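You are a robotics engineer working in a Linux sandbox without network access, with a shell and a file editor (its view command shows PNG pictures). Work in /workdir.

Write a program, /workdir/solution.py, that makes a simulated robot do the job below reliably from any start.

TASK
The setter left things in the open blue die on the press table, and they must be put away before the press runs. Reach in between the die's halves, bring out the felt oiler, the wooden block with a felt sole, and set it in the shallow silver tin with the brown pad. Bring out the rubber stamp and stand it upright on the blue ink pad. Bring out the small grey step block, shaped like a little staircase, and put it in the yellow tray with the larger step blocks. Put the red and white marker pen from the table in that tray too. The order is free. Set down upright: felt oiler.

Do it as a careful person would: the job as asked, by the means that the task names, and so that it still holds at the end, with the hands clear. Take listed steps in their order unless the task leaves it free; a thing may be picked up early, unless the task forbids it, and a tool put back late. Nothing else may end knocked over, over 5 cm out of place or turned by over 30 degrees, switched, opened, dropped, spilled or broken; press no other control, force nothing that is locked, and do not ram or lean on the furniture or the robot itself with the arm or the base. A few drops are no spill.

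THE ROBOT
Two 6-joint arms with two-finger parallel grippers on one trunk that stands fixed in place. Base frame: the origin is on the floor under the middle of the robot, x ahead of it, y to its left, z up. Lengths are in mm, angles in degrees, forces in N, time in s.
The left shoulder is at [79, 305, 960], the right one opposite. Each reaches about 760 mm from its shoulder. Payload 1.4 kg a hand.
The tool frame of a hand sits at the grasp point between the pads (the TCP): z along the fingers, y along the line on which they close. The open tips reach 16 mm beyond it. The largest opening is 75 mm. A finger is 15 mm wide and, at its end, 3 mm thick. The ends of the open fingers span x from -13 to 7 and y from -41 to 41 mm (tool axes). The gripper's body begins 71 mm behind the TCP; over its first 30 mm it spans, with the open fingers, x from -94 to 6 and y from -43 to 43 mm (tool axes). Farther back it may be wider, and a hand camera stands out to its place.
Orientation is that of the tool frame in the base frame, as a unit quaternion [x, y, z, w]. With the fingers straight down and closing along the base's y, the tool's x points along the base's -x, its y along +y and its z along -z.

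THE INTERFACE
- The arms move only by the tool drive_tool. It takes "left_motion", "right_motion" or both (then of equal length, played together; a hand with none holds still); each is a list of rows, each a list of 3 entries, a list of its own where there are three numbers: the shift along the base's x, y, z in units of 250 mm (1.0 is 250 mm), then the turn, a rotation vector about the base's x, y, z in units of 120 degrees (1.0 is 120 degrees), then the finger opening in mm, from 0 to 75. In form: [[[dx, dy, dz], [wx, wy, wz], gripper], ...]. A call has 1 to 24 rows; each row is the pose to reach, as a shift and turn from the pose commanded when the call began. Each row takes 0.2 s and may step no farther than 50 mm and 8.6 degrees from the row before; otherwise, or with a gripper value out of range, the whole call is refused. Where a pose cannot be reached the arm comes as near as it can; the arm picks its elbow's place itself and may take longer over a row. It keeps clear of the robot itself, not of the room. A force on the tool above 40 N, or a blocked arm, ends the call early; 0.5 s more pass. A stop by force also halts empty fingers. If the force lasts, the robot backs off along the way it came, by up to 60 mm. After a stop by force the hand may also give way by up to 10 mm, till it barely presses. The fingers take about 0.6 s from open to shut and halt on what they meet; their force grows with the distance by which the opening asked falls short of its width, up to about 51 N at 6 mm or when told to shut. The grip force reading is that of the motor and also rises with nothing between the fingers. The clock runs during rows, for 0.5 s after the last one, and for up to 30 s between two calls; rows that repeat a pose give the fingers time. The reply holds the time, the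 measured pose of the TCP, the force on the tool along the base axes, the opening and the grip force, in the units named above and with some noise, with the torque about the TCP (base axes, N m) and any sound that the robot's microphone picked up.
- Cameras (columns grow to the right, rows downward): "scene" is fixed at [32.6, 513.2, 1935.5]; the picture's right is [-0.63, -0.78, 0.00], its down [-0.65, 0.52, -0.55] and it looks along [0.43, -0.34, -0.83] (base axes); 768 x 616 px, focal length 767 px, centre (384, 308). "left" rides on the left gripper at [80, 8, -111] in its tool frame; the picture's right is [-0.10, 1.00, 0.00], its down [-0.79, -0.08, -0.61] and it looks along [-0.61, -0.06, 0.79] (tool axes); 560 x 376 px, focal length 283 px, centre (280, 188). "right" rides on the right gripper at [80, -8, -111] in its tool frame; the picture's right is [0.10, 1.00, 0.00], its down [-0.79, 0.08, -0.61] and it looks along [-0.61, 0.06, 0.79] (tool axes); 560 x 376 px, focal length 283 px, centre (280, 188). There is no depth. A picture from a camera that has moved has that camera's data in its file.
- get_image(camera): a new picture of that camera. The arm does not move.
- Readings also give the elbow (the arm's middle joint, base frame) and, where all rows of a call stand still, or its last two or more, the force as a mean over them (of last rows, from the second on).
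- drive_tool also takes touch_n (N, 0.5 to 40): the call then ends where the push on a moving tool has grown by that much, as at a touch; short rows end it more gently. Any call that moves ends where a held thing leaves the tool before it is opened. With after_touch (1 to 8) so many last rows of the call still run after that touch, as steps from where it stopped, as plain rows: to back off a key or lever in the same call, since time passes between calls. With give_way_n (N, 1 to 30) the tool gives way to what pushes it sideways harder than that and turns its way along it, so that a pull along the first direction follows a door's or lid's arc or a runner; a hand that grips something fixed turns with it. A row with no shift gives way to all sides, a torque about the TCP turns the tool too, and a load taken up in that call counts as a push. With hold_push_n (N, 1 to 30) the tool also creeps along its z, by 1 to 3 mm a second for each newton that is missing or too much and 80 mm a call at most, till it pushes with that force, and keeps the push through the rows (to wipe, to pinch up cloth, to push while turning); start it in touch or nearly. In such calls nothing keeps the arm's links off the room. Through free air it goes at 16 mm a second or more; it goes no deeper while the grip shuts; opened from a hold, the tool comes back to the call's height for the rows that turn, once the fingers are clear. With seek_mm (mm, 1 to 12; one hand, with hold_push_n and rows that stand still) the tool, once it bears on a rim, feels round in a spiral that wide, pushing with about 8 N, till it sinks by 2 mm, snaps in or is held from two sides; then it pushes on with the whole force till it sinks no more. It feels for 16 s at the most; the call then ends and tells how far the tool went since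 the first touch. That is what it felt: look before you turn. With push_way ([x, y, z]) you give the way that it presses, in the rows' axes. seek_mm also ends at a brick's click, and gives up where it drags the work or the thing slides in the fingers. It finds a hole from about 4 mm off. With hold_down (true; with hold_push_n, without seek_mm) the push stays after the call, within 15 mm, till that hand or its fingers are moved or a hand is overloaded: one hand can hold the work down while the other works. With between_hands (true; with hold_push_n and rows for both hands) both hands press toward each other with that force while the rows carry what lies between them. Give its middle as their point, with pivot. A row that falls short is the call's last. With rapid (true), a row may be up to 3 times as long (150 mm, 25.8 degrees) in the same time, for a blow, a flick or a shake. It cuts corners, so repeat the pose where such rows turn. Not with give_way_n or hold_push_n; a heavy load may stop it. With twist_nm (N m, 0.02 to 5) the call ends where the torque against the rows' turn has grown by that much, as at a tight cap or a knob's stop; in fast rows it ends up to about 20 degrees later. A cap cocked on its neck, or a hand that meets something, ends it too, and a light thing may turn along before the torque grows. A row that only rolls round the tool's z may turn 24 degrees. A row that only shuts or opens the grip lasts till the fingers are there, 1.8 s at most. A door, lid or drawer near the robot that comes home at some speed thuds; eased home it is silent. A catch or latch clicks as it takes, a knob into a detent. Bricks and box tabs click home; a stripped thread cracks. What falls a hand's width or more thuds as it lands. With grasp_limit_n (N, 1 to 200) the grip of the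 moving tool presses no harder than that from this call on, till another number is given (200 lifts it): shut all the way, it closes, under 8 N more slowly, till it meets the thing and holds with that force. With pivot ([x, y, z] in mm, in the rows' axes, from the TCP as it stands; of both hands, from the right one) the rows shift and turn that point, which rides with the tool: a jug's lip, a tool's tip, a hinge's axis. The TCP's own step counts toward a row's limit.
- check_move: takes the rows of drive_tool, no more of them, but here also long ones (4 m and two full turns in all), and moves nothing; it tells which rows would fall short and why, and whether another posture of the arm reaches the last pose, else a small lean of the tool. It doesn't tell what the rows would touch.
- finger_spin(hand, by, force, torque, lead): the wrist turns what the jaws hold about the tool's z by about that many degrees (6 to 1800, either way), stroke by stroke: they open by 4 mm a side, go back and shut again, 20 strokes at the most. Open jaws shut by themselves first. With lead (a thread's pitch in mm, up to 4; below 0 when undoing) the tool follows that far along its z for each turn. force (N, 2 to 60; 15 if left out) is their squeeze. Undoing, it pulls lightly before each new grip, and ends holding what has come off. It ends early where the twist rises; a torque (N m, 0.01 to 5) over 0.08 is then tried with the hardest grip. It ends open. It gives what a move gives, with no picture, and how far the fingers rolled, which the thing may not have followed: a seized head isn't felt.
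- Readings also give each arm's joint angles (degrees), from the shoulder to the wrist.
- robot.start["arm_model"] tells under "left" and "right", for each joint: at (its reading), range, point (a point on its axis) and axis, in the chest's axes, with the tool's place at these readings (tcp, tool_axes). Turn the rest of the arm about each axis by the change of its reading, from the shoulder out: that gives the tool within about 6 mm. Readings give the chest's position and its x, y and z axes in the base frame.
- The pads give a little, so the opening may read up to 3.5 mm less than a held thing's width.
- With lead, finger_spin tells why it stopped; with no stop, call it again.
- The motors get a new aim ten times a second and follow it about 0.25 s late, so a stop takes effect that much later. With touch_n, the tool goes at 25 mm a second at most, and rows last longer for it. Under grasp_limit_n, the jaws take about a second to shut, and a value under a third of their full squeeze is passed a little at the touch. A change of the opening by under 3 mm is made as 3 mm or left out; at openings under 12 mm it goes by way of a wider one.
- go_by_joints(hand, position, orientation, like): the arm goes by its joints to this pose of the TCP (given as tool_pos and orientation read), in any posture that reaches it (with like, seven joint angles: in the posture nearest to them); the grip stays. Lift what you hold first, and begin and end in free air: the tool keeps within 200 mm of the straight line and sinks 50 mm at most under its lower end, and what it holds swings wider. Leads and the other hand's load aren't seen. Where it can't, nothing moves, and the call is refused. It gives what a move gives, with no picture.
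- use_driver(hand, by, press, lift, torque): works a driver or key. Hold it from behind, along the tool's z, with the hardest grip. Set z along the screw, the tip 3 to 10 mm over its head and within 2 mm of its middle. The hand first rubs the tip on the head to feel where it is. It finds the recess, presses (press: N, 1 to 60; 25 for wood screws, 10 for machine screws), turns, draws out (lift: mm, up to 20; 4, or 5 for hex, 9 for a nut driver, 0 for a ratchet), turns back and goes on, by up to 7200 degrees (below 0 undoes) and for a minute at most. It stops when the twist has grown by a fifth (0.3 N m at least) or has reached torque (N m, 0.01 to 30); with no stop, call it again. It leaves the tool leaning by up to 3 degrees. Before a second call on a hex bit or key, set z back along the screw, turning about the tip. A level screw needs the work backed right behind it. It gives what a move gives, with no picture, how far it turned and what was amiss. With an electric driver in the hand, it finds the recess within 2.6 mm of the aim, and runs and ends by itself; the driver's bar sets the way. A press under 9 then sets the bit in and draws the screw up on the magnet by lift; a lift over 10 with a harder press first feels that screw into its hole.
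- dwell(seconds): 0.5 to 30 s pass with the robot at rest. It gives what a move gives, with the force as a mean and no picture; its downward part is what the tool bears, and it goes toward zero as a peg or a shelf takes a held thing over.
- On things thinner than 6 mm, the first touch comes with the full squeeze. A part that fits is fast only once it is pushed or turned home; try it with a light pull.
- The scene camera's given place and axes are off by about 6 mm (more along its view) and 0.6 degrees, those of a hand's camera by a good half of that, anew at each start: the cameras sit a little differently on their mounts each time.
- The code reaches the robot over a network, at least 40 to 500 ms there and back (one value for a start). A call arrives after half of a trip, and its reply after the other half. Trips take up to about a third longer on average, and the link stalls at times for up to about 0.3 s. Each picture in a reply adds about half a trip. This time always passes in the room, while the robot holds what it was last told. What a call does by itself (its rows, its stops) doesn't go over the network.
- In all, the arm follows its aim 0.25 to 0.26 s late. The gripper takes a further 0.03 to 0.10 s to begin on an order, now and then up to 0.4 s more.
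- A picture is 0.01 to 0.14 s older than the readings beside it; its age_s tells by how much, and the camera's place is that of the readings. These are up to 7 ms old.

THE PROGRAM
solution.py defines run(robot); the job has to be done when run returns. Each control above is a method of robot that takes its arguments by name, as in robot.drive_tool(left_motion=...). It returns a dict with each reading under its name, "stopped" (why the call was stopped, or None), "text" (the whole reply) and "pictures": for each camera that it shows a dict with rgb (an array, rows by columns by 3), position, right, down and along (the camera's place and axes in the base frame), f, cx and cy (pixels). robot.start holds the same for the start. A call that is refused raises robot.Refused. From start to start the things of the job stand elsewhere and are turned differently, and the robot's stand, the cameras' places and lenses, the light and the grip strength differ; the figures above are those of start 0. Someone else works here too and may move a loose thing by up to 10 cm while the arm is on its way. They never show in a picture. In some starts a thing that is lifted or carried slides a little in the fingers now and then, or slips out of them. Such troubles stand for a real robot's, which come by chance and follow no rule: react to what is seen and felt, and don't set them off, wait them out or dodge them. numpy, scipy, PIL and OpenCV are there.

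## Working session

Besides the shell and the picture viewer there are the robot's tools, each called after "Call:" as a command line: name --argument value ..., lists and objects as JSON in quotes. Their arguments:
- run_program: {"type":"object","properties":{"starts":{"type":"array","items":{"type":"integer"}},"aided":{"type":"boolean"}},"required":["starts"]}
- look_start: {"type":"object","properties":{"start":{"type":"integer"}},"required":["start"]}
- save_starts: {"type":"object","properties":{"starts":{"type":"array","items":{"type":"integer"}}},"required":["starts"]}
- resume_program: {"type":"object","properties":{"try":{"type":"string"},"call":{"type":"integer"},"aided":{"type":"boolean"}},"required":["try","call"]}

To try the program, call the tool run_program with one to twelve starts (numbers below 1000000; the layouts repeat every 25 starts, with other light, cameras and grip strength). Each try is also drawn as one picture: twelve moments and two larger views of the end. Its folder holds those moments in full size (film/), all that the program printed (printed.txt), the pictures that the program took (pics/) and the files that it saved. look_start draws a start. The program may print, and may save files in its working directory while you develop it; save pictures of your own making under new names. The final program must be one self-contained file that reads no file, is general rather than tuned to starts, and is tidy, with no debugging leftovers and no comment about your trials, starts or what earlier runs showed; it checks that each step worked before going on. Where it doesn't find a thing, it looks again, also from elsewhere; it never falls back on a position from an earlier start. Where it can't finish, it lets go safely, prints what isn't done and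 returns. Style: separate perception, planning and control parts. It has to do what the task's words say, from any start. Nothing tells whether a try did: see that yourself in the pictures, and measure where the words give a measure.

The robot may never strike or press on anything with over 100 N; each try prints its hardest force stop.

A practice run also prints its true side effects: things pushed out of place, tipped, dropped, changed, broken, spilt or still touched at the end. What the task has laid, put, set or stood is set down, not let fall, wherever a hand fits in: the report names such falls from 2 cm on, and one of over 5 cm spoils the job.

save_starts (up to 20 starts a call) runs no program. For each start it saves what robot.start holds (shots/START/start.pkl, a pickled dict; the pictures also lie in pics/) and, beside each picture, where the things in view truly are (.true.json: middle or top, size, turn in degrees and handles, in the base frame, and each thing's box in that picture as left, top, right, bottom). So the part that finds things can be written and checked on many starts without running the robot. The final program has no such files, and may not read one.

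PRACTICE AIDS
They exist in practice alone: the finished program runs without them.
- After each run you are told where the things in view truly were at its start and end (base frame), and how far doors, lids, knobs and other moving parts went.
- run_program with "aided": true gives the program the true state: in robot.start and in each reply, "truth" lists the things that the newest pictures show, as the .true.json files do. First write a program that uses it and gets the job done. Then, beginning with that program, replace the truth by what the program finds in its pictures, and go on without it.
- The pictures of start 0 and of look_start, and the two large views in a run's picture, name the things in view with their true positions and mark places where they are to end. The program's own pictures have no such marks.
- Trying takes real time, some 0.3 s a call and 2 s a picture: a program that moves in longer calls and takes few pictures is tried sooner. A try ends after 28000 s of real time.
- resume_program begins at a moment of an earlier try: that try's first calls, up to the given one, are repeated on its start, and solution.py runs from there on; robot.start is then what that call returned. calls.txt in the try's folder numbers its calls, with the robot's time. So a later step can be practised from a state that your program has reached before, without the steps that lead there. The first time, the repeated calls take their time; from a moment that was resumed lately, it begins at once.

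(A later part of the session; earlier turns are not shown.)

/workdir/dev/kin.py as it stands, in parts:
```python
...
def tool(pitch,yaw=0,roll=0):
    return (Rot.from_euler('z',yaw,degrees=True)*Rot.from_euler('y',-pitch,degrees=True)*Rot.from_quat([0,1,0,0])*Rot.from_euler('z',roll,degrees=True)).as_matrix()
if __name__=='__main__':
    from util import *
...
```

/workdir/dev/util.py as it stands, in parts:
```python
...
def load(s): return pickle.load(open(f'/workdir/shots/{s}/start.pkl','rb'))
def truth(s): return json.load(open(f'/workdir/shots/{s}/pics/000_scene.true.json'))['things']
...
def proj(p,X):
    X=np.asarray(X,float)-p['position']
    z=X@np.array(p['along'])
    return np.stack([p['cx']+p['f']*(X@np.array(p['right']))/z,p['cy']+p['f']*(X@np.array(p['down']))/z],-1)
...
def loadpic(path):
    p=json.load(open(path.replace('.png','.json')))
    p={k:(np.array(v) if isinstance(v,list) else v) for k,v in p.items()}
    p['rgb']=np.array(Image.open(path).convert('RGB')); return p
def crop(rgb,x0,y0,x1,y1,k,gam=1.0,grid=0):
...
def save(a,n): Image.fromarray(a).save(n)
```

```bash
cd /workdir/dev; cat > ctl.py <<'E'
import pickle,time
np.set_printoptions(precision=1,suppress=True,linewidth=200)
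def rv(R): return np.degrees(Rot.from_matrix(R).as_rotvec())
def rm(v): return Rot.from_rotvec(np.radians(v)).as_matrix()
class Rig:
    def __init__(s,robot):
        s.r=robot; s.last=robot.start; s.gap={h:robot.start[h+'_finger_gap'] for h in('left','right')}
        s.cmd={h:s.pose(h) for h in('left','right')}
        s.log=[]
    def pose(s,h):
        return np.array(s.last[h+'_tool_pos'],float),Rot.from_quat(s.last[h+'_orientation']).as_matrix()
    def keep(s,r,tag=''):
        s.last={**s.last,**r}
        s.log.append((tag,r)); return r
    def go(s,h,p=None,R=None,gap=None,step=40,rstep=7,tag='',hold=0,**kw):
        p0,R0=s.cmd[h]
        p=p0 if p is None else np.array(p,float); R=R0 if R is None else R
        if gap is not None: s.gap[h]=gap
        d=p-p0; w=rv(R@R0.T)
        n=max(1,int(np.ceil(max(np.linalg.norm(d)/step,np.linalg.norm(w)/rstep))))
        i=0
        while i<n:
            m=min(24-hold,n-i)
            rows=[[list(d*k/n/250),list(w*k/n/120),s.gap[h]] for k in range(1,m+1)]
            rows+=[rows[-1]]*hold
            r=s.keep(s.r.drive_tool(**{h+'_motion':rows},**kw),tag); i+=m
            if r['stopped']: break
        s.cmd[h]=(p,R)
        q,Q=s.pose(h)
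        if r['stopped']: s.cmd[h]=(q,Q)
        print(tag,h,'t',r['time_s'],'cmd',p,'err',q-p,rv(Q@R.T),'F',r[h+'_contact_force'],'gap',r[h+'_finger_gap'],r[h+'_gripper_force'],'q',r[h+'_joint angles'],r['stopped'],list(r.get('pictures',{})))
        return r
    def pic(s,c,tag=''):
        r=s.r.get_image(camera=c); s.keep(r,tag); return r['pictures'][c]
    def dump(s): pickle.dump(s.log,open('log.pkl','wb'))
E
cat > e1.py <<'E'
def run(robot):
    g=Rig(robot)
    T={t['name']:t for t in robot.start['truth']} if isinstance(robot.start['truth'],list) else robot.start['truth']
    print(T.keys())
    r=g.go('left',[290,379,1080],tool(0),tag='up'); print(r['text'])
    r=robot.get_image(camera='left'); print(r['text'], r.keys())
    g.go('right',[290,-297,1080],tool(0),tag='up')
    g.go('left',[480,380,1190],tool(60),tag='a'); g.pic('left','a'); g.pic('scene','a')
    g.go('right',[400,50,1200],tool(55,75),tag='r'); g.pic('right','r')
    g.go('left',[600,380,1190],tool(60),tag='b'); g.pic('left','b')
    g.go('left',[600,380,1160],tool(82),tag='c'); g.pic('left','c'); g.pic('right','c'); g.pic('scene','c')
    g.go('left',[660,380,1160],tool(82),tag='d'); g.pic('left','d')
    g.go('left',[660,280,1170],tool(82),tag='e'); g.pic('left','e')
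    g.go('right',[350,-150,1200],tool(55,50),tag='r'); g.pic('right','r')
    g.go('left',[660,170,1160],tool(82),tag='f'); g.pic('left','f')
    g.go('left',[600,170,1200],tool(60),tag='g'); g.pic('left','g')
    g.dump()
E
cat > mk.sh <<'E'
#!/bin/bash
cd /workdir/dev; (sed '/^if __name__/,$d' kin.py; cat ctl.py; cat $1) > ../solution.py
E
chmod +x mk.sh; ./mk.sh e1.py
```

```text
(no output)
```

Call:
run_program --starts '[0]' --aided true

```text
start 0: the program ran to its end; ended at 20 s after 24 calls; force stops 2, the hardest at 40 N; side effects: none; picture: runs/004_start0/film.png
truly, at the start (base frame, mm): felt oiler middle [737.0, 380.0, 1133.0], turned -90.0 degrees; oil tin top [440.0, 450.0, 904.0], turned -90.0 degrees; rubber stamp middle [740.0, 280.0, 1149.0], turned -90.0 degrees; small step block middle [740.0, 170.0, 1127.0], turned -90.0 degrees; parts tray middle [450.0, 50.0, 937.0], turned -90.0 degrees; marker pen middle [578.0, 415.0, 909.0], turned -79.0 degrees; ink pad middle [421.0, 287.0, 908.0], turned -69.0 degrees; oil pad tin middle [440.0, 450.0, 908.0], turned -90.0 degrees; large step block middle [400.0, 87.0, 924.0], turned -95.0 degrees; large step block middle [400.0, 12.0, 924.0], turned -91.0 degrees; large step block middle [480.0, 87.0, 924.0], turned -81.0 degrees; large step block middle [480.0, 12.0, 924.0], turned -83.0 degrees; spanner middle [670.0, -530.0, 904.0], turned -82.0 degrees; clamp nut middle [662.0, 622.0, 946.0], turned -90.0 degrees
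truly, at the end (base frame, mm): felt oiler middle [737.0, 380.0, 1133.0], turned -90.0 degrees; oil tin top [440.0, 450.0, 904.0], turned -90.0 degrees; rubber stamp middle [740.0, 280.0, 1149.0], turned -90.0 degrees; ink pad top [387.0, 274.0, 914.0], turned -69.0 degrees; small step block middle [740.0, 170.0, 1127.0], turned -90.0 degrees; parts tray middle [450.0, 50.0, 937.0], turned -90.0 degrees; marker pen middle [578.0, 415.0, 909.0], turned -79.0 degrees; die lifter pad middle [880.0, 280.0, 1104.0], slid to -0.0 (shut 0.0, open 52.0); large step block middle [400.0, 12.0, 924.0], turned -91.0 degrees; large step block middle [480.0, 87.0, 924.0], turned -81.0 degrees; large step block middle [480.0, 12.0, 924.0], turned -83.0 degrees; ink pad middle [421.0, 287.0, 908.0], turned -69.0 degrees; large step block middle [400.0, 87.0, 924.0], turned -95.0 degrees; oil pad tin middle [440.0, 450.0, 908.0], turned -90.0 degrees; clamp nut middle [662.0, 622.0, 946.0], turned -90.0 degrees
truly, parts that move: die lifter pad slides from 0 (shut) to 52 (open) mm: -0 at the start, -0 to -0 on the way, -0 at the end
6.0 mm and 0.0 degrees)
right_tool_pos: [305.7, -297.2, 884.4]
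right_orientation: [-0.005, 1.0, 0.005, 0.0]
right_contact_force: [0.0, -0.9, -0.5]
right_torque: [-0.02, 0.0, -0.03]
right_finger_gap: 75.0
right_gripper_force: 0.1
right_joint angles: [0.3, 8.0, 0.0, 118.3, 53.7, 89.5, -0.2]
right_elbow: [117.0, -299.8, 1221.0]
left joints allow a turn about the tool's z of: [90.0, -130.0]
chest position: [0.1, -0.1, 960.1]
chest axes: [[1.0, 0.0, 0.0], [0.0, 1.0, 0.0], [0.0, 0.0, 1.0]]
taken dict_keys(['stopped', 'text', 'taken', 'truth', 'pictures'])
up right t 3.0 cmd [ 290. -297. 1080.] err [  3.6   0.3 -48.3] [0.3 0.2 0.3] F [1.5, -0.7, -1.3] gap 75.0 0.0 q [0.5, 2.4, 0.0, 90.4, 87.4, 89.6, 0.2] None []
a left t 5.4 cmd [ 480.  380. 1190.] err [  0.8   1.  -48.4] [0.5 0.5 0.4] F [-0.5, 0.4, -1.0] gap 75.0 0.1 q [-14.7, -2.8, 0.0, 88.4, 35.7, 78.0, -7.9] None []
r right t 9.1 cmd [ 400.   50. 1200.] err [  2.   -4.9 -45.1] [-0.3  0.3 -0.8] F [-1.7, -1.1, -0.6] gap 75.0 0.0 q [37.4, 23.4, 0.0, 48.3, 60.0, 60.6, -23.3] None []
b left t 10.4 cmd [ 600.  380. 1190.] err [ -1.    0.7 -42.6] [ 0.6 -0.9 -0.1] F [-10.6, -1.8, -8.5] gap 75.0 0.1 q [-10.8, 24.1, 0.0, 55.8, 39.7, 80.8, -5.8] None []
c left t 12.0 cmd [ 600.  380. 1160.] err [  2.6   0.3 -51.1] [0.2 0.9 0.6] F [6.6, 1.2, 2.3] gap 75.0 0.1 q [-11.5, 10.8, 0.0, 99.7, -11.5, 79.2, -1.9] None []
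d left t 13.6 cmd [ 660.  380. 1160.] err [-28.7   2.5 -40.6] [ 0.5 -0.9  0.6] F [4.4, 0.9, 1.7] gap 75.0 0.2 q [-11.0, 16.4, 0.0, 92.0, -11.2, 79.7, -1.8] stopped in row 2 (left hand): the force on the tool passed its limit at 40 N (the readings are from after the stop); the commanded pose is now the measured one []
e left t 15.1 cmd [ 660.  280. 1170.] err [-18.2  88.3 -48.2] [ 1.4  9.7 10.8] F [-9.7, 21.1, -1.5] gap 75.3 1.6 q [-4.9, 22.4, 0.0, 74.0, 11.3, 96.1, -0.5] None []
r right t 17.2 cmd [ 350. -150. 1200.] err [  3.9  -2.6 -44. ] [-0.1  0.  -0.6] F [-2.8, 1.1, -3.3] gap 75.0 0.0 q [16.0, -14.9, 0.0, 90.3, 54.7, 63.2, -20.8] None []
f left t 18.5 cmd [ 660.  170. 1160.] err [-17.4 140.8 -35. ] [ 0.4 10.2  4.3] F [-7.2, -8.2, -0.4] gap 74.2 0.1 q [0.1, 21.9, 0.0, 73.5, 12.8, 94.4, 0.6] stopped in row 3 (left hand): the force on the tool passed its limit at 40 N (the readings are from after the stop); the commanded pose is now the measured one []
g left t 20.2 cmd [ 600.  170. 1200.] err [ 5.7 63.2 -3. ] [ 3.4 -3.3  7.2] F [-5.6, 1.9, -2.8] gap 75.0 0.1 q [12.1, 39.0, 0.0, 19.2, 59.9, 108.7, 6.3] None []
```

```bash
cd /workdir/runs/004_start0; ls . pics film; head -40 printed.txt; cat calls.txt
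```

```text
.:
calls.txt
film
film.png
log.pkl
pics
printed.txt
solution.py

film:
00_0s.png
01_5s.png
02_5s.png
03_6s.png
04_6s.png
05_12s.png
06_12s.png
07_12s.png
08_12s.png
09_18s.png
10_18s.png
11_20s.png

pics:
000_left.json
000_left.png
000_right.json
000_right.png
000_scene.json
000_scene.png
002_left.json
002_left.png
006_left.json
006_left.png
007_scene.json
007_scene.png
009_right.json
009_right.png
011_left.json
011_left.png
014_left.json
014_left.png
015_right.json
015_right.png
016_scene.json
016_scene.png
018_left.json
018_left.png
020_left.json
020_left.png
022_right.json
022_right.png
025_left.json
025_left.png
027_left.json
027_left.png
dict_keys(['felt oiler', 'oil tin', 'rubber stamp', 'small step block', 'parts tray', 'marker pen', 'ink pad', 'oil pad tin', 'large step block', 'spanner', 'clamp nut'])
up left t 1.4 cmd [ 290.  379. 1080.] err [  0.3   1.4 -46.7] [ 0.6 -0.3 -0.1] F [-4.7, -2.1, -3.1] gap 75.0 0.1 q [-16.0, 3.7, 0.0, 88.6, 87.3, 90.5, -16.1] None []
time_s: 1.4
left_tool_pos: [290.3, 380.4, 1033.3]
left_orientation: [0.001, 1.0, 0.005, 0.003]
left_contact_force: [-4.7, -2.1, -3.1]
left_torque: [0.06, -0.09, 0.06]
left_finger_gap: 75.0
left_gripper_force: 0.1
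left_joint angles: [-16.0, 3.7, 0.0, 88.6, 87.3, 90.5, -16.1]
left_elbow: [94.8, 310.0, 1223.1]
left hand out of reach, approached as far as the arm can: row 4 (row 4: joint 4 at its end (1 is at the shoulder); short by 6.0 mm and 0.0 degrees)
right_tool_pos: [305.7, -297.2, 884.4]
right_orientation: [-0.005, 1.0, 0.005, 0.0]
right_contact_force: [0.0, -0.9, -0.5]
right_torque: [-0.02, 0.0, -0.03]
right_finger_gap: 75.0
right_gripper_force: 0.1
right_joint angles: [0.3, 8.0, 0.0, 118.3, 53.7, 89.5, -0.2]
right_elbow: [117.0, -299.8, 1221.0]
left joints allow a turn about the tool's z of: [90.0, -130.0]
chest position: [0.1, -0.1, 960.1]
chest axes: [[1.0, 0.0, 0.0], [0.0, 1.0, 0.0], [0.0, 0.0, 1.0]]
taken dict_keys(['stopped', 'text', 'taken', 'truth', 'pictures'])
up right t 3.0 cmd [ 290. -297. 1080.] err [  3.6   0.3 -48.3] [0.3 0.2 0.3] F [1.5, -0.7, -1.3] gap 75.0 0.0 q [0.5, 2.4, 0.0, 90.4, 87.4, 89.6, 0.2] None []
a left t 5.4 cmd [ 480.  380. 1190.] err [  0.8   1.  -48.4] [0.5 0.5 0.4] F [-0.5, 0.4, -1.0] gap 75.0 0.1 q [-14.7, -2.8, 0.0, 88.4, 35.7, 78.0, -7.9] None []
r right t 9.1 cmd [ 400.   50. 1200.] err [  2.   -4.9 -45.1] [-0.3  0.3 -0.8] F [-1.7, -1.1, -0.6] gap 75.0 0.0 q [37.4, 23.4, 0.0, 48.3, 60.0, 60.6, -23.3] None []
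b left t 10.4 cmd [ 600.  380. 1190.] err [ -1.    0.7 -42.6] [ 0.6 -0.9 -0.1] F [-10.6, -1.8, -8.5] gap 75.0 0.1 q [-10.8, 24.1, 0.0, 55.8, 39.7, 80.8, -5.8] None []
c left t 12.0 cmd [ 600.  380. 1160.] err [  2.6   0.3 -51.1] [0.2 0.9 0.6] F [6.6, 1.2, 2.3] gap 75.0 0.1 q [-11.5, 10.8, 0.0, 99.7, -11.5, 79.2, -1.9] None []
d left t 13.6 cmd [ 660.  380. 1160.] err [-28.7   2.5 -40.6] [ 0.5 -0.9  0.6] F [4.4, 0.9, 1.7] gap 75.0 0.2 q [-11.0, 16.4, 0.0, 92.0, -11.2, 79.7, -1.8] stopped in row 2 (left hand): the force on the tool passed its limit at 40 N (the readings are from after the stop); the commanded pose is now the measured one []
e left t 15.1 cmd [ 660.  280. 1170.] err [-18.2  88.3 -48.2] [ 1.4  9.7 10.8] F [-9.7, 21.1, -1.5] gap 75.3 1.6 q [-4.9, 22.4, 0.0, 74.0, 11.3, 96.1, -0.5] None []
r right t 17.2 cmd [ 350. -150. 1200.] err [  3.9  -2.6 -44. ] [-0.1  0.  -0.6] F [-2.8, 1.1, -3.3] gap 75.0 0.0 q [16.0, -14.9, 0.0, 90.3, 54.7, 63.2, -20.8] None []
f left t 18.5 cmd [ 660.  170. 1160.] err [-17.4 140.8 -35. ] [ 0.4 10.2  4.3] F [-7.2, -8.2, -0.4] gap 74.2 0.1 q [0.1, 21.9, 0.0, 73.5, 12.8, 94.4, 0.6] stopped in row 3 (left hand): the force on the tool passed its limit at 40 N (the readings are from after the stop); the commanded pose is now the measured one []
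g left t 20.2 cmd [ 600.  170. 1200.] err [ 5.7 63.2 -3. ] [ 3.4 -3.3  7.2] F [-5.6, 1.9, -2.8] gap 75.0 0.1 q [12.1, 39.0, 0.0, 19.2, 59.9, 108.7, 6.3] None []
1 1.4 s drive_tool
2 1.5 s get_image
3 3.0 s drive_tool
4 5.4 s drive_tool
5 5.5 s get_image
6 5.7 s get_image
7 9.1 s drive_tool
8 9.2 s get_image
9 10.4 s drive_tool
10 10.6 s get_image
11 12.0 s drive_tool
12 12.1 s get_image
13 12.3 s get_image
14 12.4 s get_image
15 13.6 s drive_tool
16 13.7 s get_image
17 15.1 s drive_tool
18 15.2 s get_image
19 17.2 s drive_tool
20 17.3 s get_image
21 18.5 s drive_tool
22 18.6 s get_image
23 20.2 s drive_tool
24 20.4 s get_image
```

View /workdir/runs/004_start0/film.png

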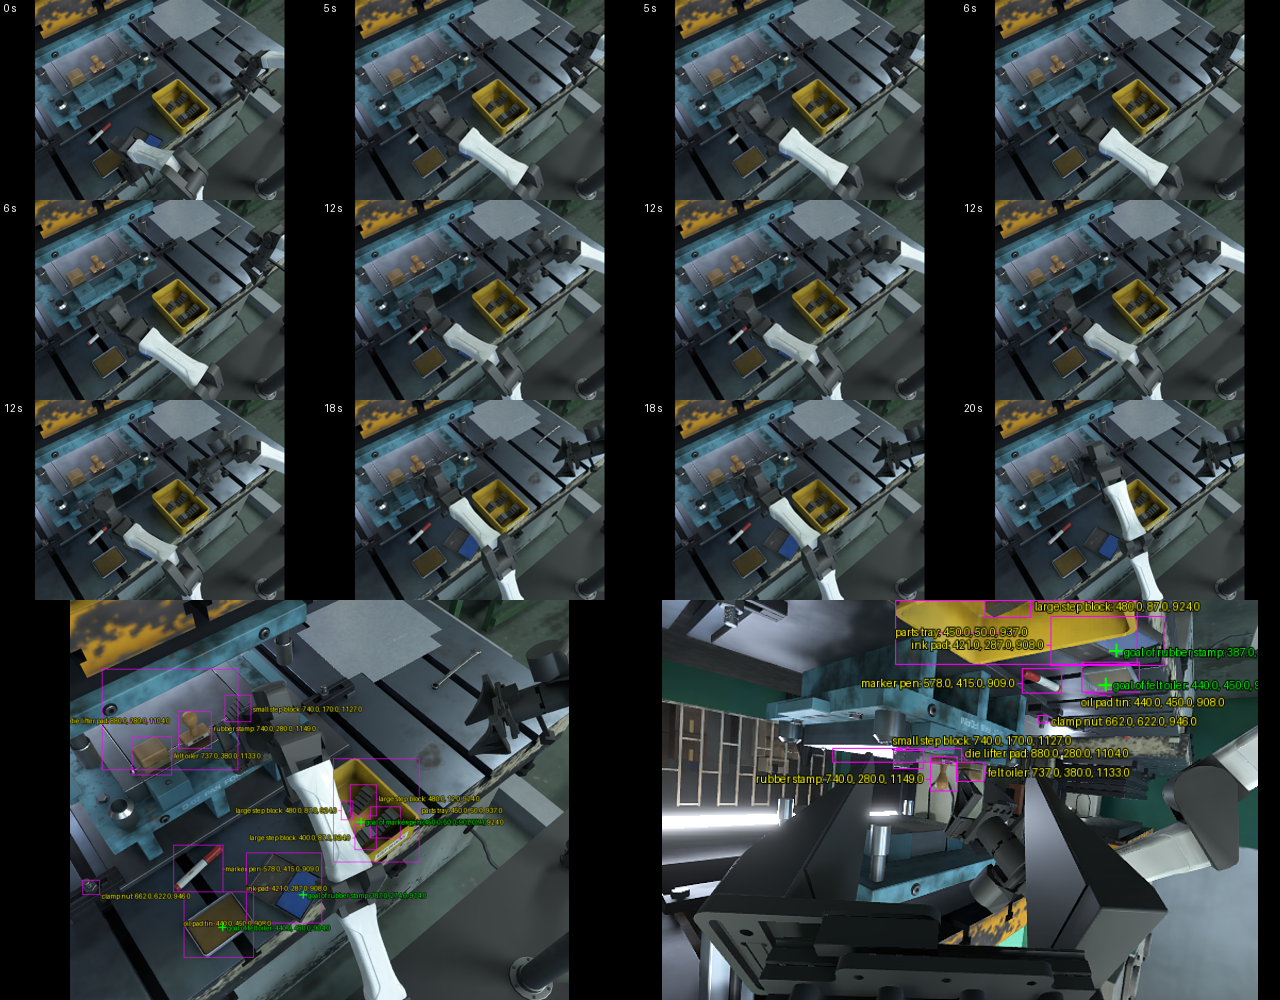

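```bash
cd /workdir/dev; cat > mont.py <<'E'
import sys,glob,numpy as np,cv2
from PIL import Image
def mont(files,out,cols=3,k=1.0,gam=.8):
    ims=[]
    for f in files:
        a=np.array(Image.open(f).convert('RGB'))
        if 'scene' not in f and 'film' not in f: a=a[::-1,::-1]
        a=((a/255.)**gam*255).astype(np.uint8)
        s=k*560/a.shape[1]
        a=cv2.resize(a,None,fx=s,fy=s,interpolation=cv2.INTER_CUBIC if s>1 else cv2.INTER_AREA)
        cv2.putText(a,f.split('/')[-1],(5,15),0,.5,(255,255,0)); ims.append(a)
    h=max(a.shape[0] for a in ims); w=max(a.shape[1] for a in ims); rows=(len(ims)+cols-1)//cols
    M=np.zeros((h*rows,w*cols,3),np.uint8)
    for i,a in enumerate(ims): M[i//cols*h:i//cols*h+a.shape[0],i%cols*w:i%cols*w+a.shape[1]]=a
    Image.fromarray(M).save(out)
if __name__=='__main__':
    mont(sys.argv[3:],'/workdir/dev/a.png',int(sys.argv[1]),float(sys.argv[2]))
E
P=../runs/004_start0/pics; python3 mont.py 3 1.1 $P/{002_left,006_left,009_right,011_left,014_left,015_right,018_left,022_right,027_left}.png
```

```text
(no output)
```

View /workdir/dev/a.png

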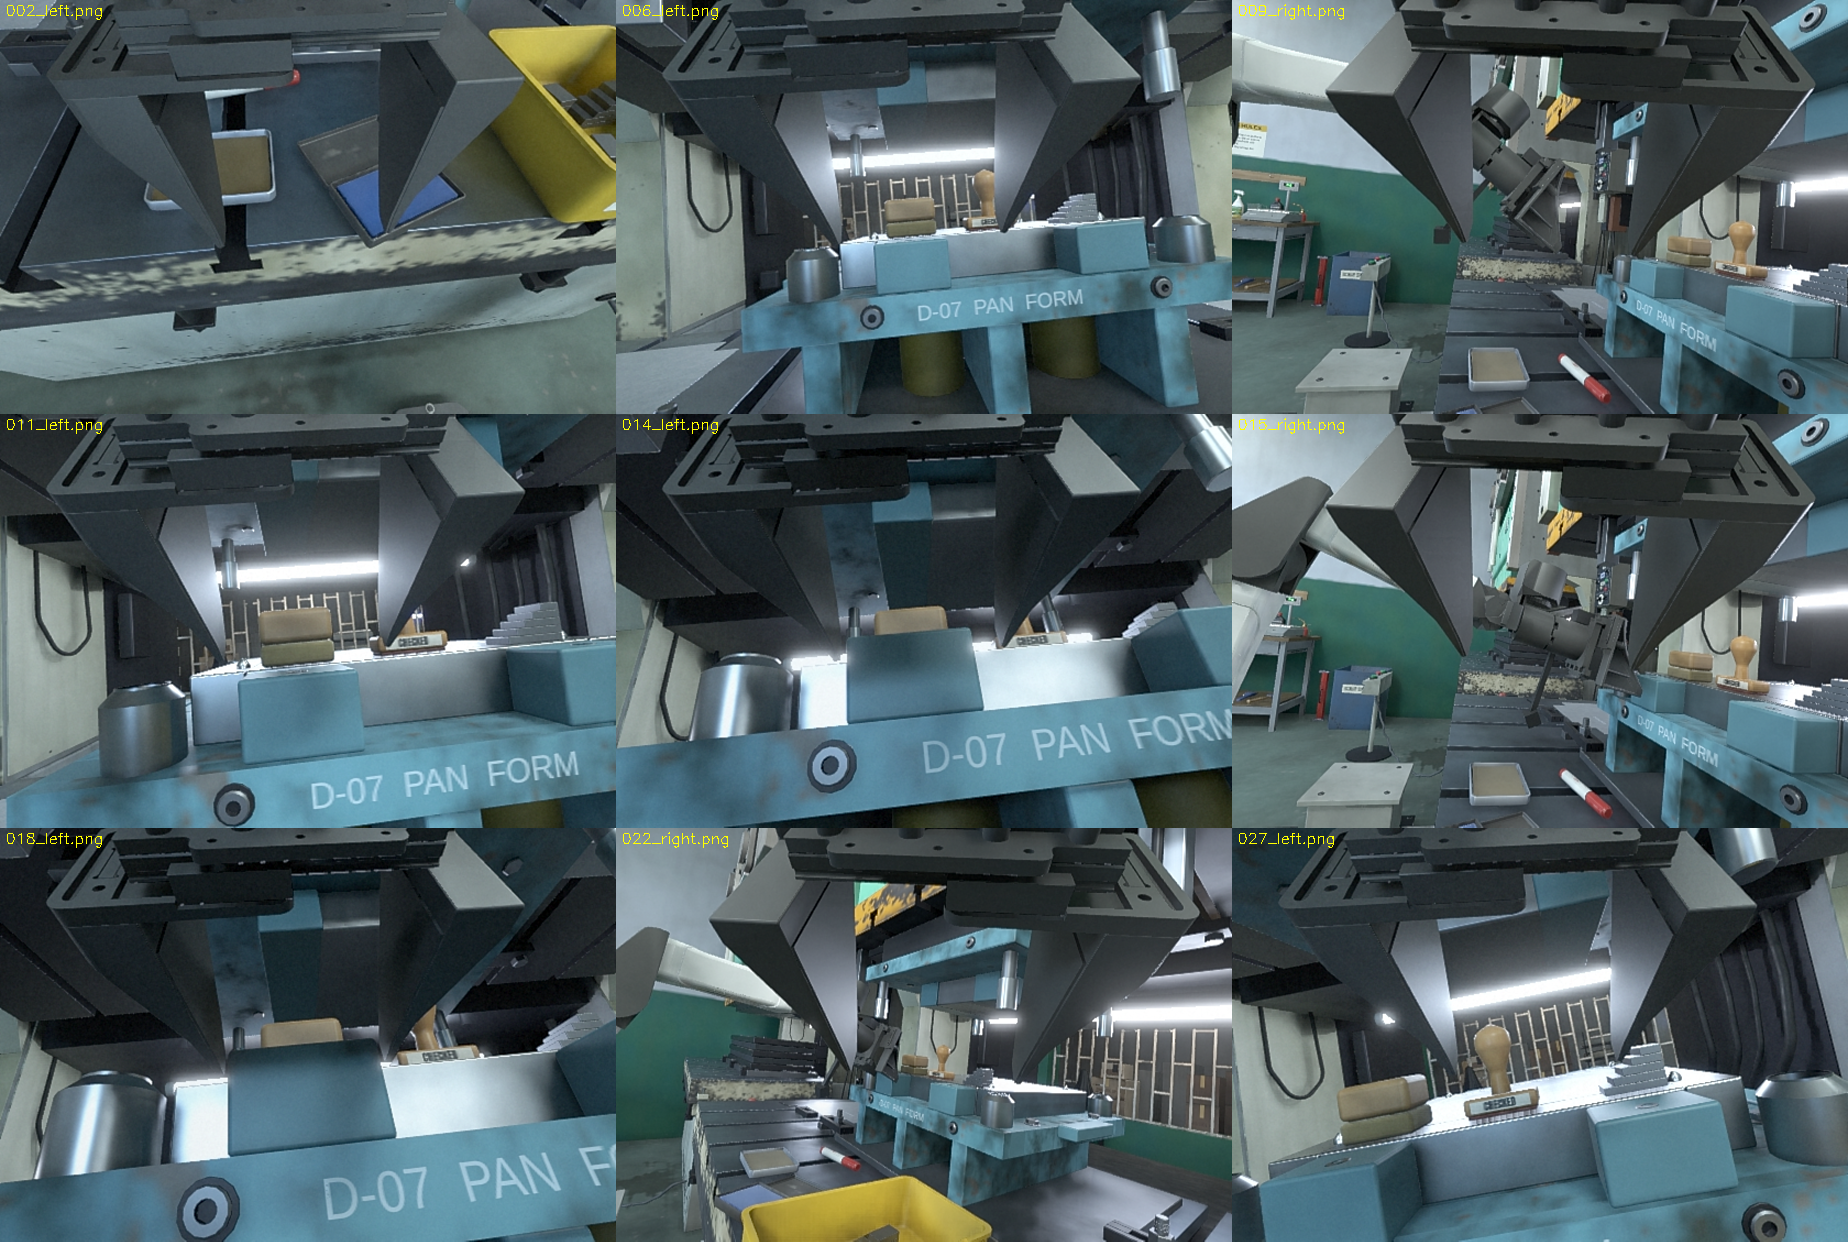

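```bash
cd /workdir/dev; cat > ov.py <<'E'
from util import *
import sys
def boxpts(c,s,yaw):
    a=np.radians(yaw); R=np.array([[np.cos(a),-np.sin(a),0],[np.sin(a),np.cos(a),0],[0,0,1]])
    return np.array([[i,j,k] for i in(-.5,.5) for j in(-.5,.5) for k in(-.5,.5)])*s@R.T+c
E_=[(0,1),(2,3),(4,5),(6,7),(0,2),(1,3),(4,6),(5,7),(0,4),(1,5),(2,6),(3,7)]
def draw(im,p,P,k,col=(255,0,0),edges=E_):
    if ((P-p['position'])@p['along']).min()<10: return
    uv=proj(p,P)*k
    for a,b in edges: cv2.line(im,tuple((uv[a]*16).astype(int)),tuple((uv[b]*16).astype(int)),col,1,cv2.LINE_AA,4)
def overlay(p,things,k=2):
    im=crop(p['rgb'],0,0,9999,9999,k,.8)
    for t in things:
        if 'centre' in t: draw(im,p,boxpts(t['centre'],t['size'],t['yaw']),k)
    return im
if __name__=='__main__':
    P='../runs/004_start0/pics/'
    ims=[overlay(loadpic(P+n+'.png'),truth(0),1.6)[::-1,::-1] for n in['002_left','006_left','009_right','011_left','015_right','027_left']]
    save(np.vstack([np.hstack(ims[i:i+2]) for i in(0,2,4)]),'a.png')
    import kin
    from scipy.spatial.transform import Rotation as Rot
    L=pickle.load(open('../runs/004_start0/log.pkl','rb'))
    r=[x for t,x in L if t=='c'][0]
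    p=np.array(r['left_tool_pos']);R=Rot.from_quat(r['left_orientation']).as_matrix()
    out=[]
    for n,b in(('015_right',(200,60,380,240)),('016_scene',(130,240,370,480))):
        pic=loadpic(P+n+'.png'); k=900/(b[2]-b[0]); im=crop(pic['rgb'],0,0,9999,9999,k,.5)
        draw(im,pic,np.array([[0,0,0],[0,0,-111],[80,8,-111],[-44,0,-240]])@R.T+p,k,edges=[(0,1),(1,2),(1,3)])
        out.append(im[int(b[1]*k):int(b[1]*k)+900,int(b[0]*k):int(b[0]*k)+900])
    out[0]=out[0][::-1,::-1]
    save(np.hstack(out),'b.png')
E
python3 ov.py
```

```text
(no output)
```

View /workdir/dev/a.png

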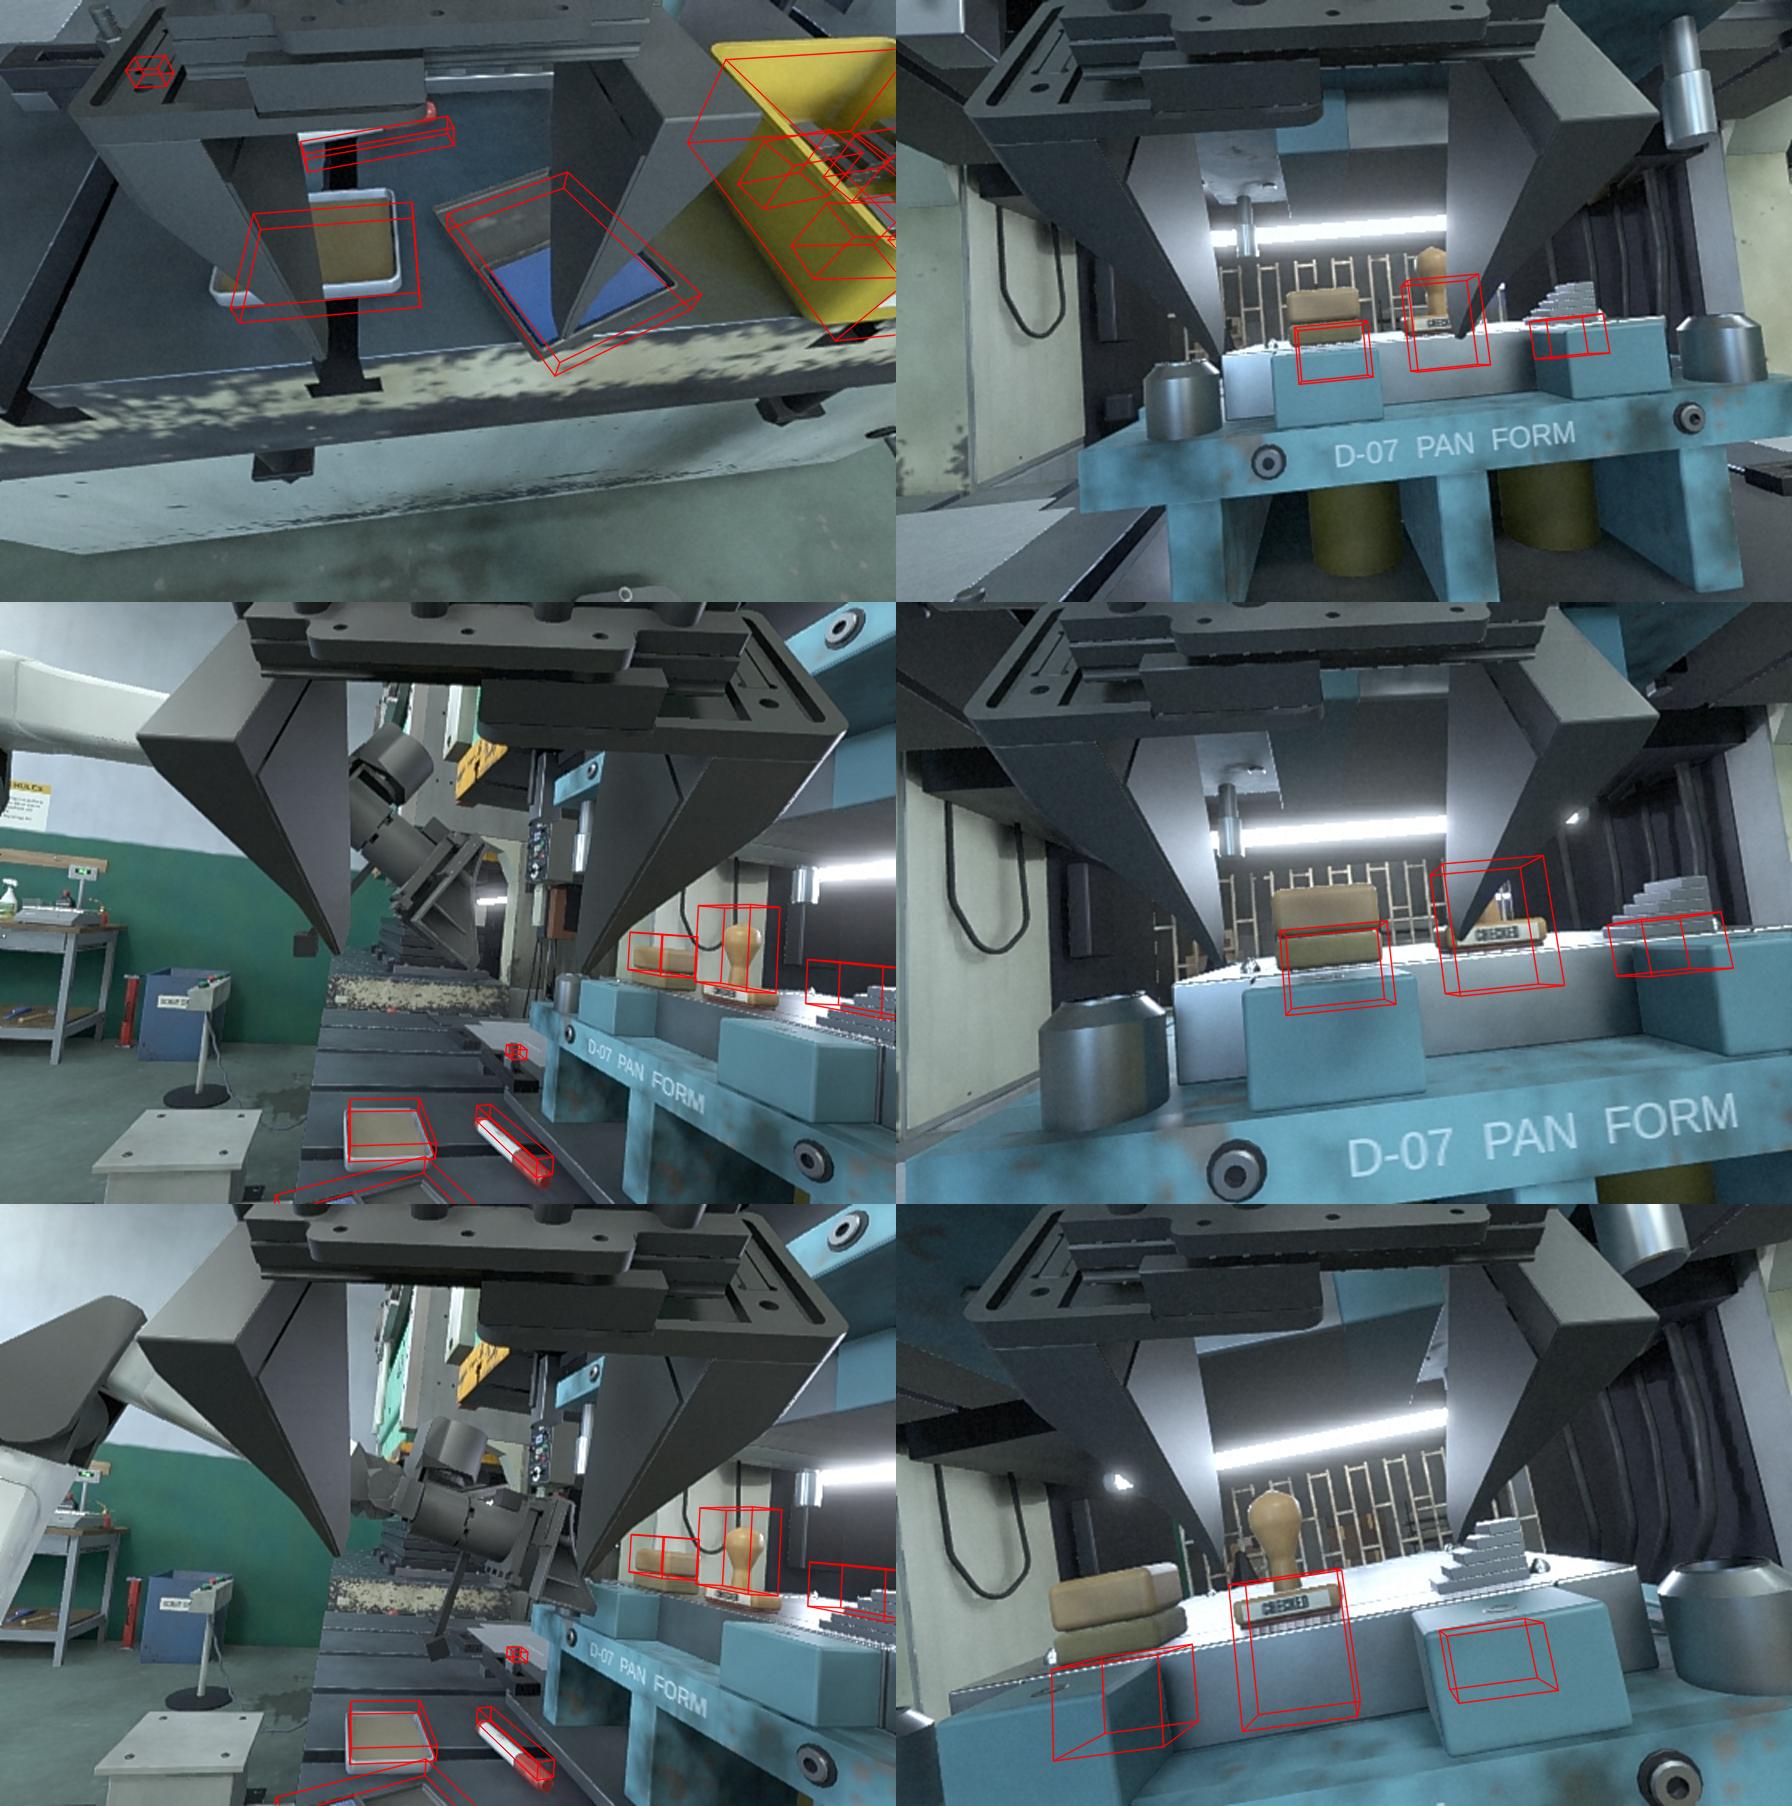

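View /workdir/dev/b.png

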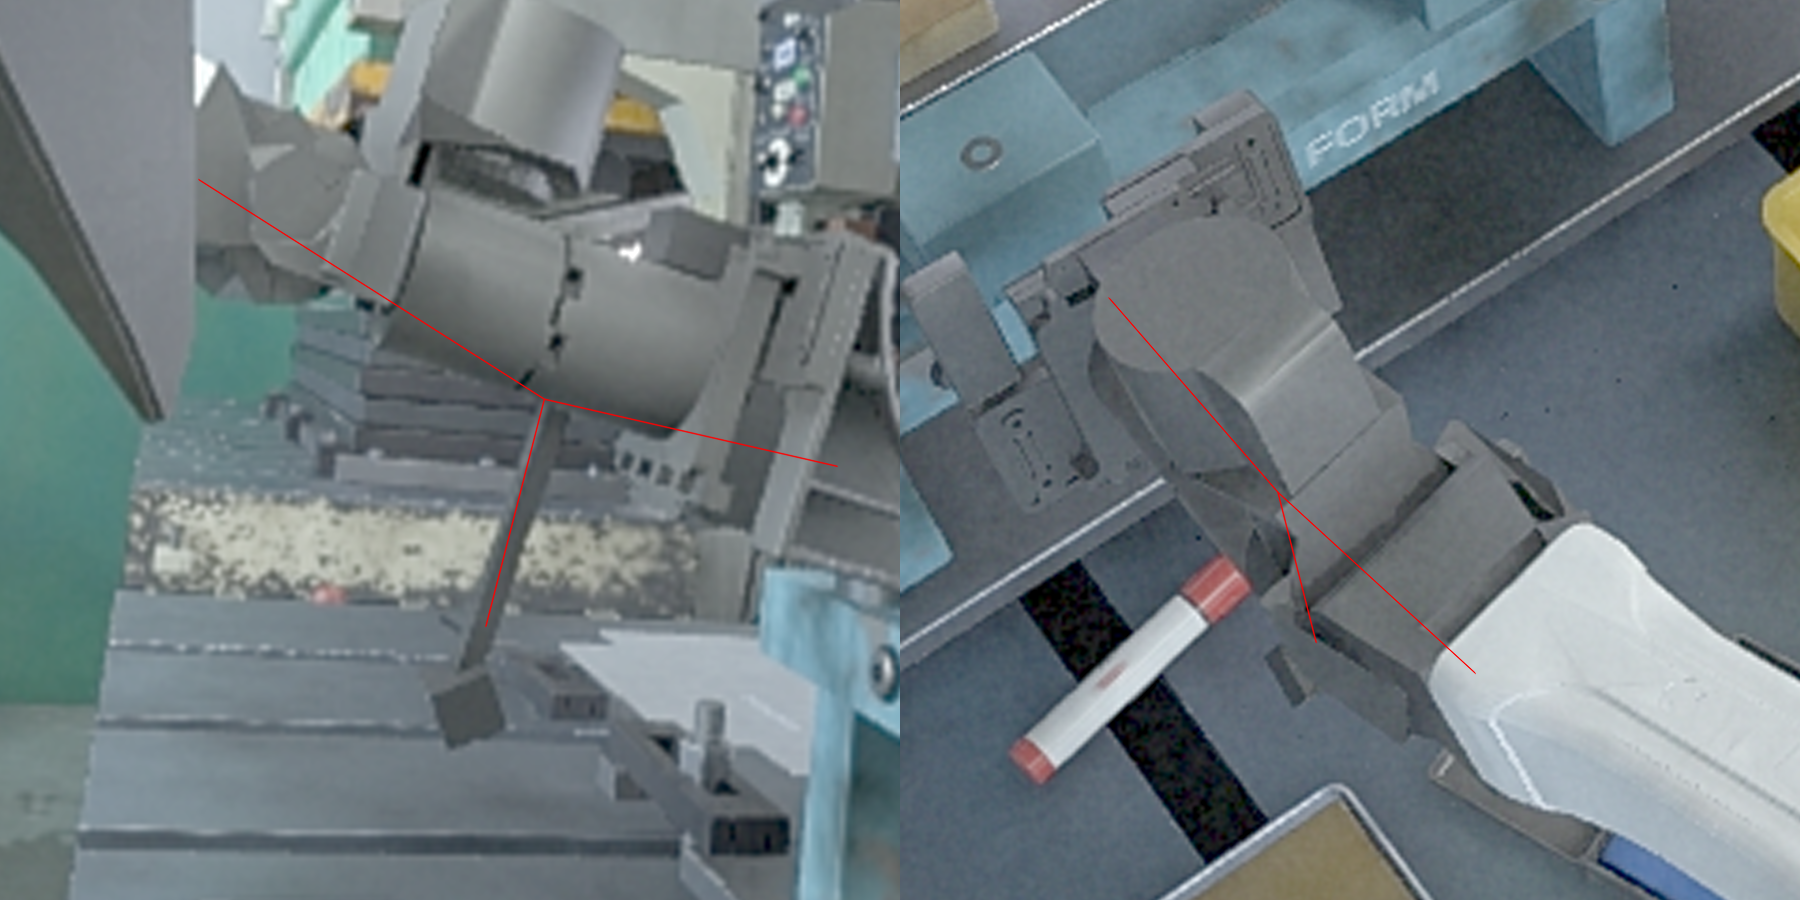

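```bash
cd /workdir/dev; cat > cal.py <<'E'
from util import *
from ov import boxpts
from scipy.optimize import least_squares
from scipy.spatial.transform import Rotation as Rot
np.set_printoptions(precision=1,suppress=True,linewidth=200)
def moved(p,x):
    R=Rot.from_rotvec(np.radians(x[3:6])).as_matrix(); q=dict(p)
    q['position']=np.array(p['position'])+x[:3]
    for k in('right','down','along'): q[k]=R@np.array(p[k])
    return q
def truecam(p,things,verbose=False):
    H,W=p['rgb'].shape[:2]
    T=[t for t in things if 'box' in t and 'centre' in t and abs(t.get('tilt',0))<2]
    def res(x):
        q=moved(p,x); o=[]
        for t in T:
            P=boxpts(t['centre'],t['size'],t['yaw'])
            uv=proj(q,P); b=np.array(t['box'],float)
            r=np.r_[uv.min(0),uv.max(0)]-b
            ok=np.array([b[0]>0,b[1]>0,b[2]<W-1,b[3]<H-1])
            o.append(r*ok*(((P-q['position'])@q['along']).min()>20))
        return np.r_[np.concatenate(o),x[:3]/40,x[3:]/10]
    s=least_squares(res,np.zeros(6),loss='soft_l1')
    if verbose:
        for t,r in zip(T,s.fun[:-6].reshape(-1,4)): print('   ',t['name'],r)
    return s.x,np.sqrt(np.mean(s.fun[:-6]**2)),len(T)
if __name__=='__main__':
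    for s in(0,8,17): print(s,truecam(load(s)['pictures']['scene'],truth(s),s==0))
    L=pickle.load(open('../runs/004_start0/log.pkl','rb'))
    for tag,r in L:
        for c,p in r.get('pictures',{}).items():
            print(tag,c,p['position'],p['age_s'],truecam(p,r['truth'],tag=='g'))
E
python3 cal.py
```

```text
    felt oiler [-0.2 -4.1  4.6  0.9]
    rubber stamp [-10.1 -14.6   3.3   1.9]
    small step block [-1.6 -0.1  1.5  1.3]
    parts tray [-0.2 -0.2  0.   3.5]
    marker pen [-0.1 -3.3  4.2  1.1]
    ink pad [-12.2  -4.6   0.5  38.7]
    oil pad tin [ -0.6 -12.7  11.1   1. ]
    large step block [-6.2 -1.   0.4  5.7]
    large step block [-0.2 -0.5 -0.3 -0.7]
    large step block [-5.9 -1.2  0.   6.4]
    large step block [-1.6 -0.5  0.5 -0.3]
    spanner [-5.6 -0.2  1.6  6.2]
    clamp nut [ 0.1 -5.4  5.1  2. ]
0 (array([-14.9,   3.8,   0.4,  -0.3,  -0.2,   0.3]), np.float64(7.149335026362318), 13)
8 (array([-10.6,   0.4,  -3.9,   0.7,  -0.3,   0. ]), np.float64(4.43739544635545), 13)
17 (array([-25.2, -19.8,  20.7,  -0.7,  -1.2,   0.6]), np.float64(14.099356013137063), 13)Traceback (most recent call last):
  File "/workdir/dev/cal.py", line 32, in <module>
    print(tag,c,p['position'],p['age_s'],truecam(p,r['truth'],tag=='g'))
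                                         ~~~~~~~^^^^^^^^^^^^^^^^^^^^^^^
  File "/workdir/dev/cal.py", line 23, in truecam
    s=least_squares(res,np.zeros(6),loss='soft_l1')
    return func(*args, **kwargs)
    vector_fun = VectorFunction(
        fun_wrapped,
    ...<6 lines>...
        workers=workers
    )
    self._update_fun()
    ~~~~~~~~~~~~~~~~^^
    self.f = self.fun_wrapped(xp_copy(self.x))
             ~~~~~~~~~~~~~~~~^^^^^^^^^^^^^^^^^
    return np.atleast_1d(self.fun(x))
                         ~~~~~~~~^^^
    return self.f(x, *self.args, **self.kwargs)
           ~~~~~~^^^^^^^^^^^^^^^^^^^^^^^^^^^^^^
  File "/workdir/dev/cal.py", line 22, in res
    return np.r_[np.concatenate(o),x[:3]/40,x[3:]/10]
                 ~~~~~~~~~~~~~~^^^
ValueError: need at least one array to concatenate
```

```bash
cd /workdir/dev; python3 - <<'E'
s=open('ctl.py').read()
s=s.replace("""            if r['stopped']: break
""","""            short='out of reach' in r['text']
            if short: print([l for l in r['text'].split('\\n') if 'out of reach' in l])
            if r['stopped'] or short: break
""").replace("if r['stopped']: s.cmd[h]=(q,Q)","if r['stopped'] or short: s.cmd[h]=(q,Q)")
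s=s.replace("r['stopped'],list(r.get('pictures',{})))","r['stopped'],r.get('sound',''))")
open('ctl.py','w').write(s)
E
cat > e2.py <<'E'
def run(robot):
    g=Rig(robot)
    g.go('left',[290,379,1020],tool(0),tag='up')
    g.go('right',[290,-297,1020],tool(0),tag='up')
    g.go('right',[400,-100,1130],tool(45,75),tag='r')
    g.go('left',[560,560,1100],tool(80),tag='a'); g.pic('scene','a')
    g.go('left',[560,560,1030],tool(80),tag='a')
    r=g.go('left',[560,560,950],tool(80),tag='touch',touch_n=8,step=10); g.pic('scene','a'); g.pic('right','a'); print(r['text'])
    g.go('left',[560,560,1100],tool(80),tag='a')
    g.go('right',[400,-50,1200],tool(55,50),tag='r')
    g.go('left',[520,380,1230],tool(50),tag='b'); g.pic('left','b')
    g.go('left',[620,380,1200],tool(65),tag='b'); g.pic('left','b')
    g.go('left',[620,380,1170],tool(82),tag='c'); g.pic('left','c')
    g.go('left',[680,380,1170],tool(82),tag='d'); g.pic('left','d')
    g.go('left',[725,380,1175],tool(82),tag='e'); g.pic('left','e'); g.pic('right','e')
    g.go('left',[725,380,1146],tool(82),tag='e',touch_n=10); g.pic('left','e'); g.pic('right','e')
    g.go('left',gap=0,tag='shut',grasp_limit_n=25,hold=3); g.pic('left','e')
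    g.go('left',[715,380,1190],tag='lift'); g.pic('left','e'); g.pic('right','e')
    g.go('left',[560,400,1190],tag='out'); g.pic('left','e'); g.pic('scene','e')
    g.go('left',[430,450,1060],tag='over'); g.pic('left','e'); g.pic('scene','e')
    g.go('right',[400,50,1050],tool(35,80),tag='r')
    g.go('left',[430,450,970],tag='over'); g.pic('left','e'); g.pic('right','e')
    r=g.go('left',[430,450,925],tag='down',touch_n=6,step=10); g.pic('left','e'); g.pic('right','e')
    g.go('left',gap=75,tag='open',hold=3); g.pic('left','e')
    g.go('left',g.cmd['left'][0]+[-10,0,70],tag='up'); g.pic('left','e'); g.pic('scene','e')
    g.dump()
E
./mk.sh e2.py
```

```text
(no output)
```

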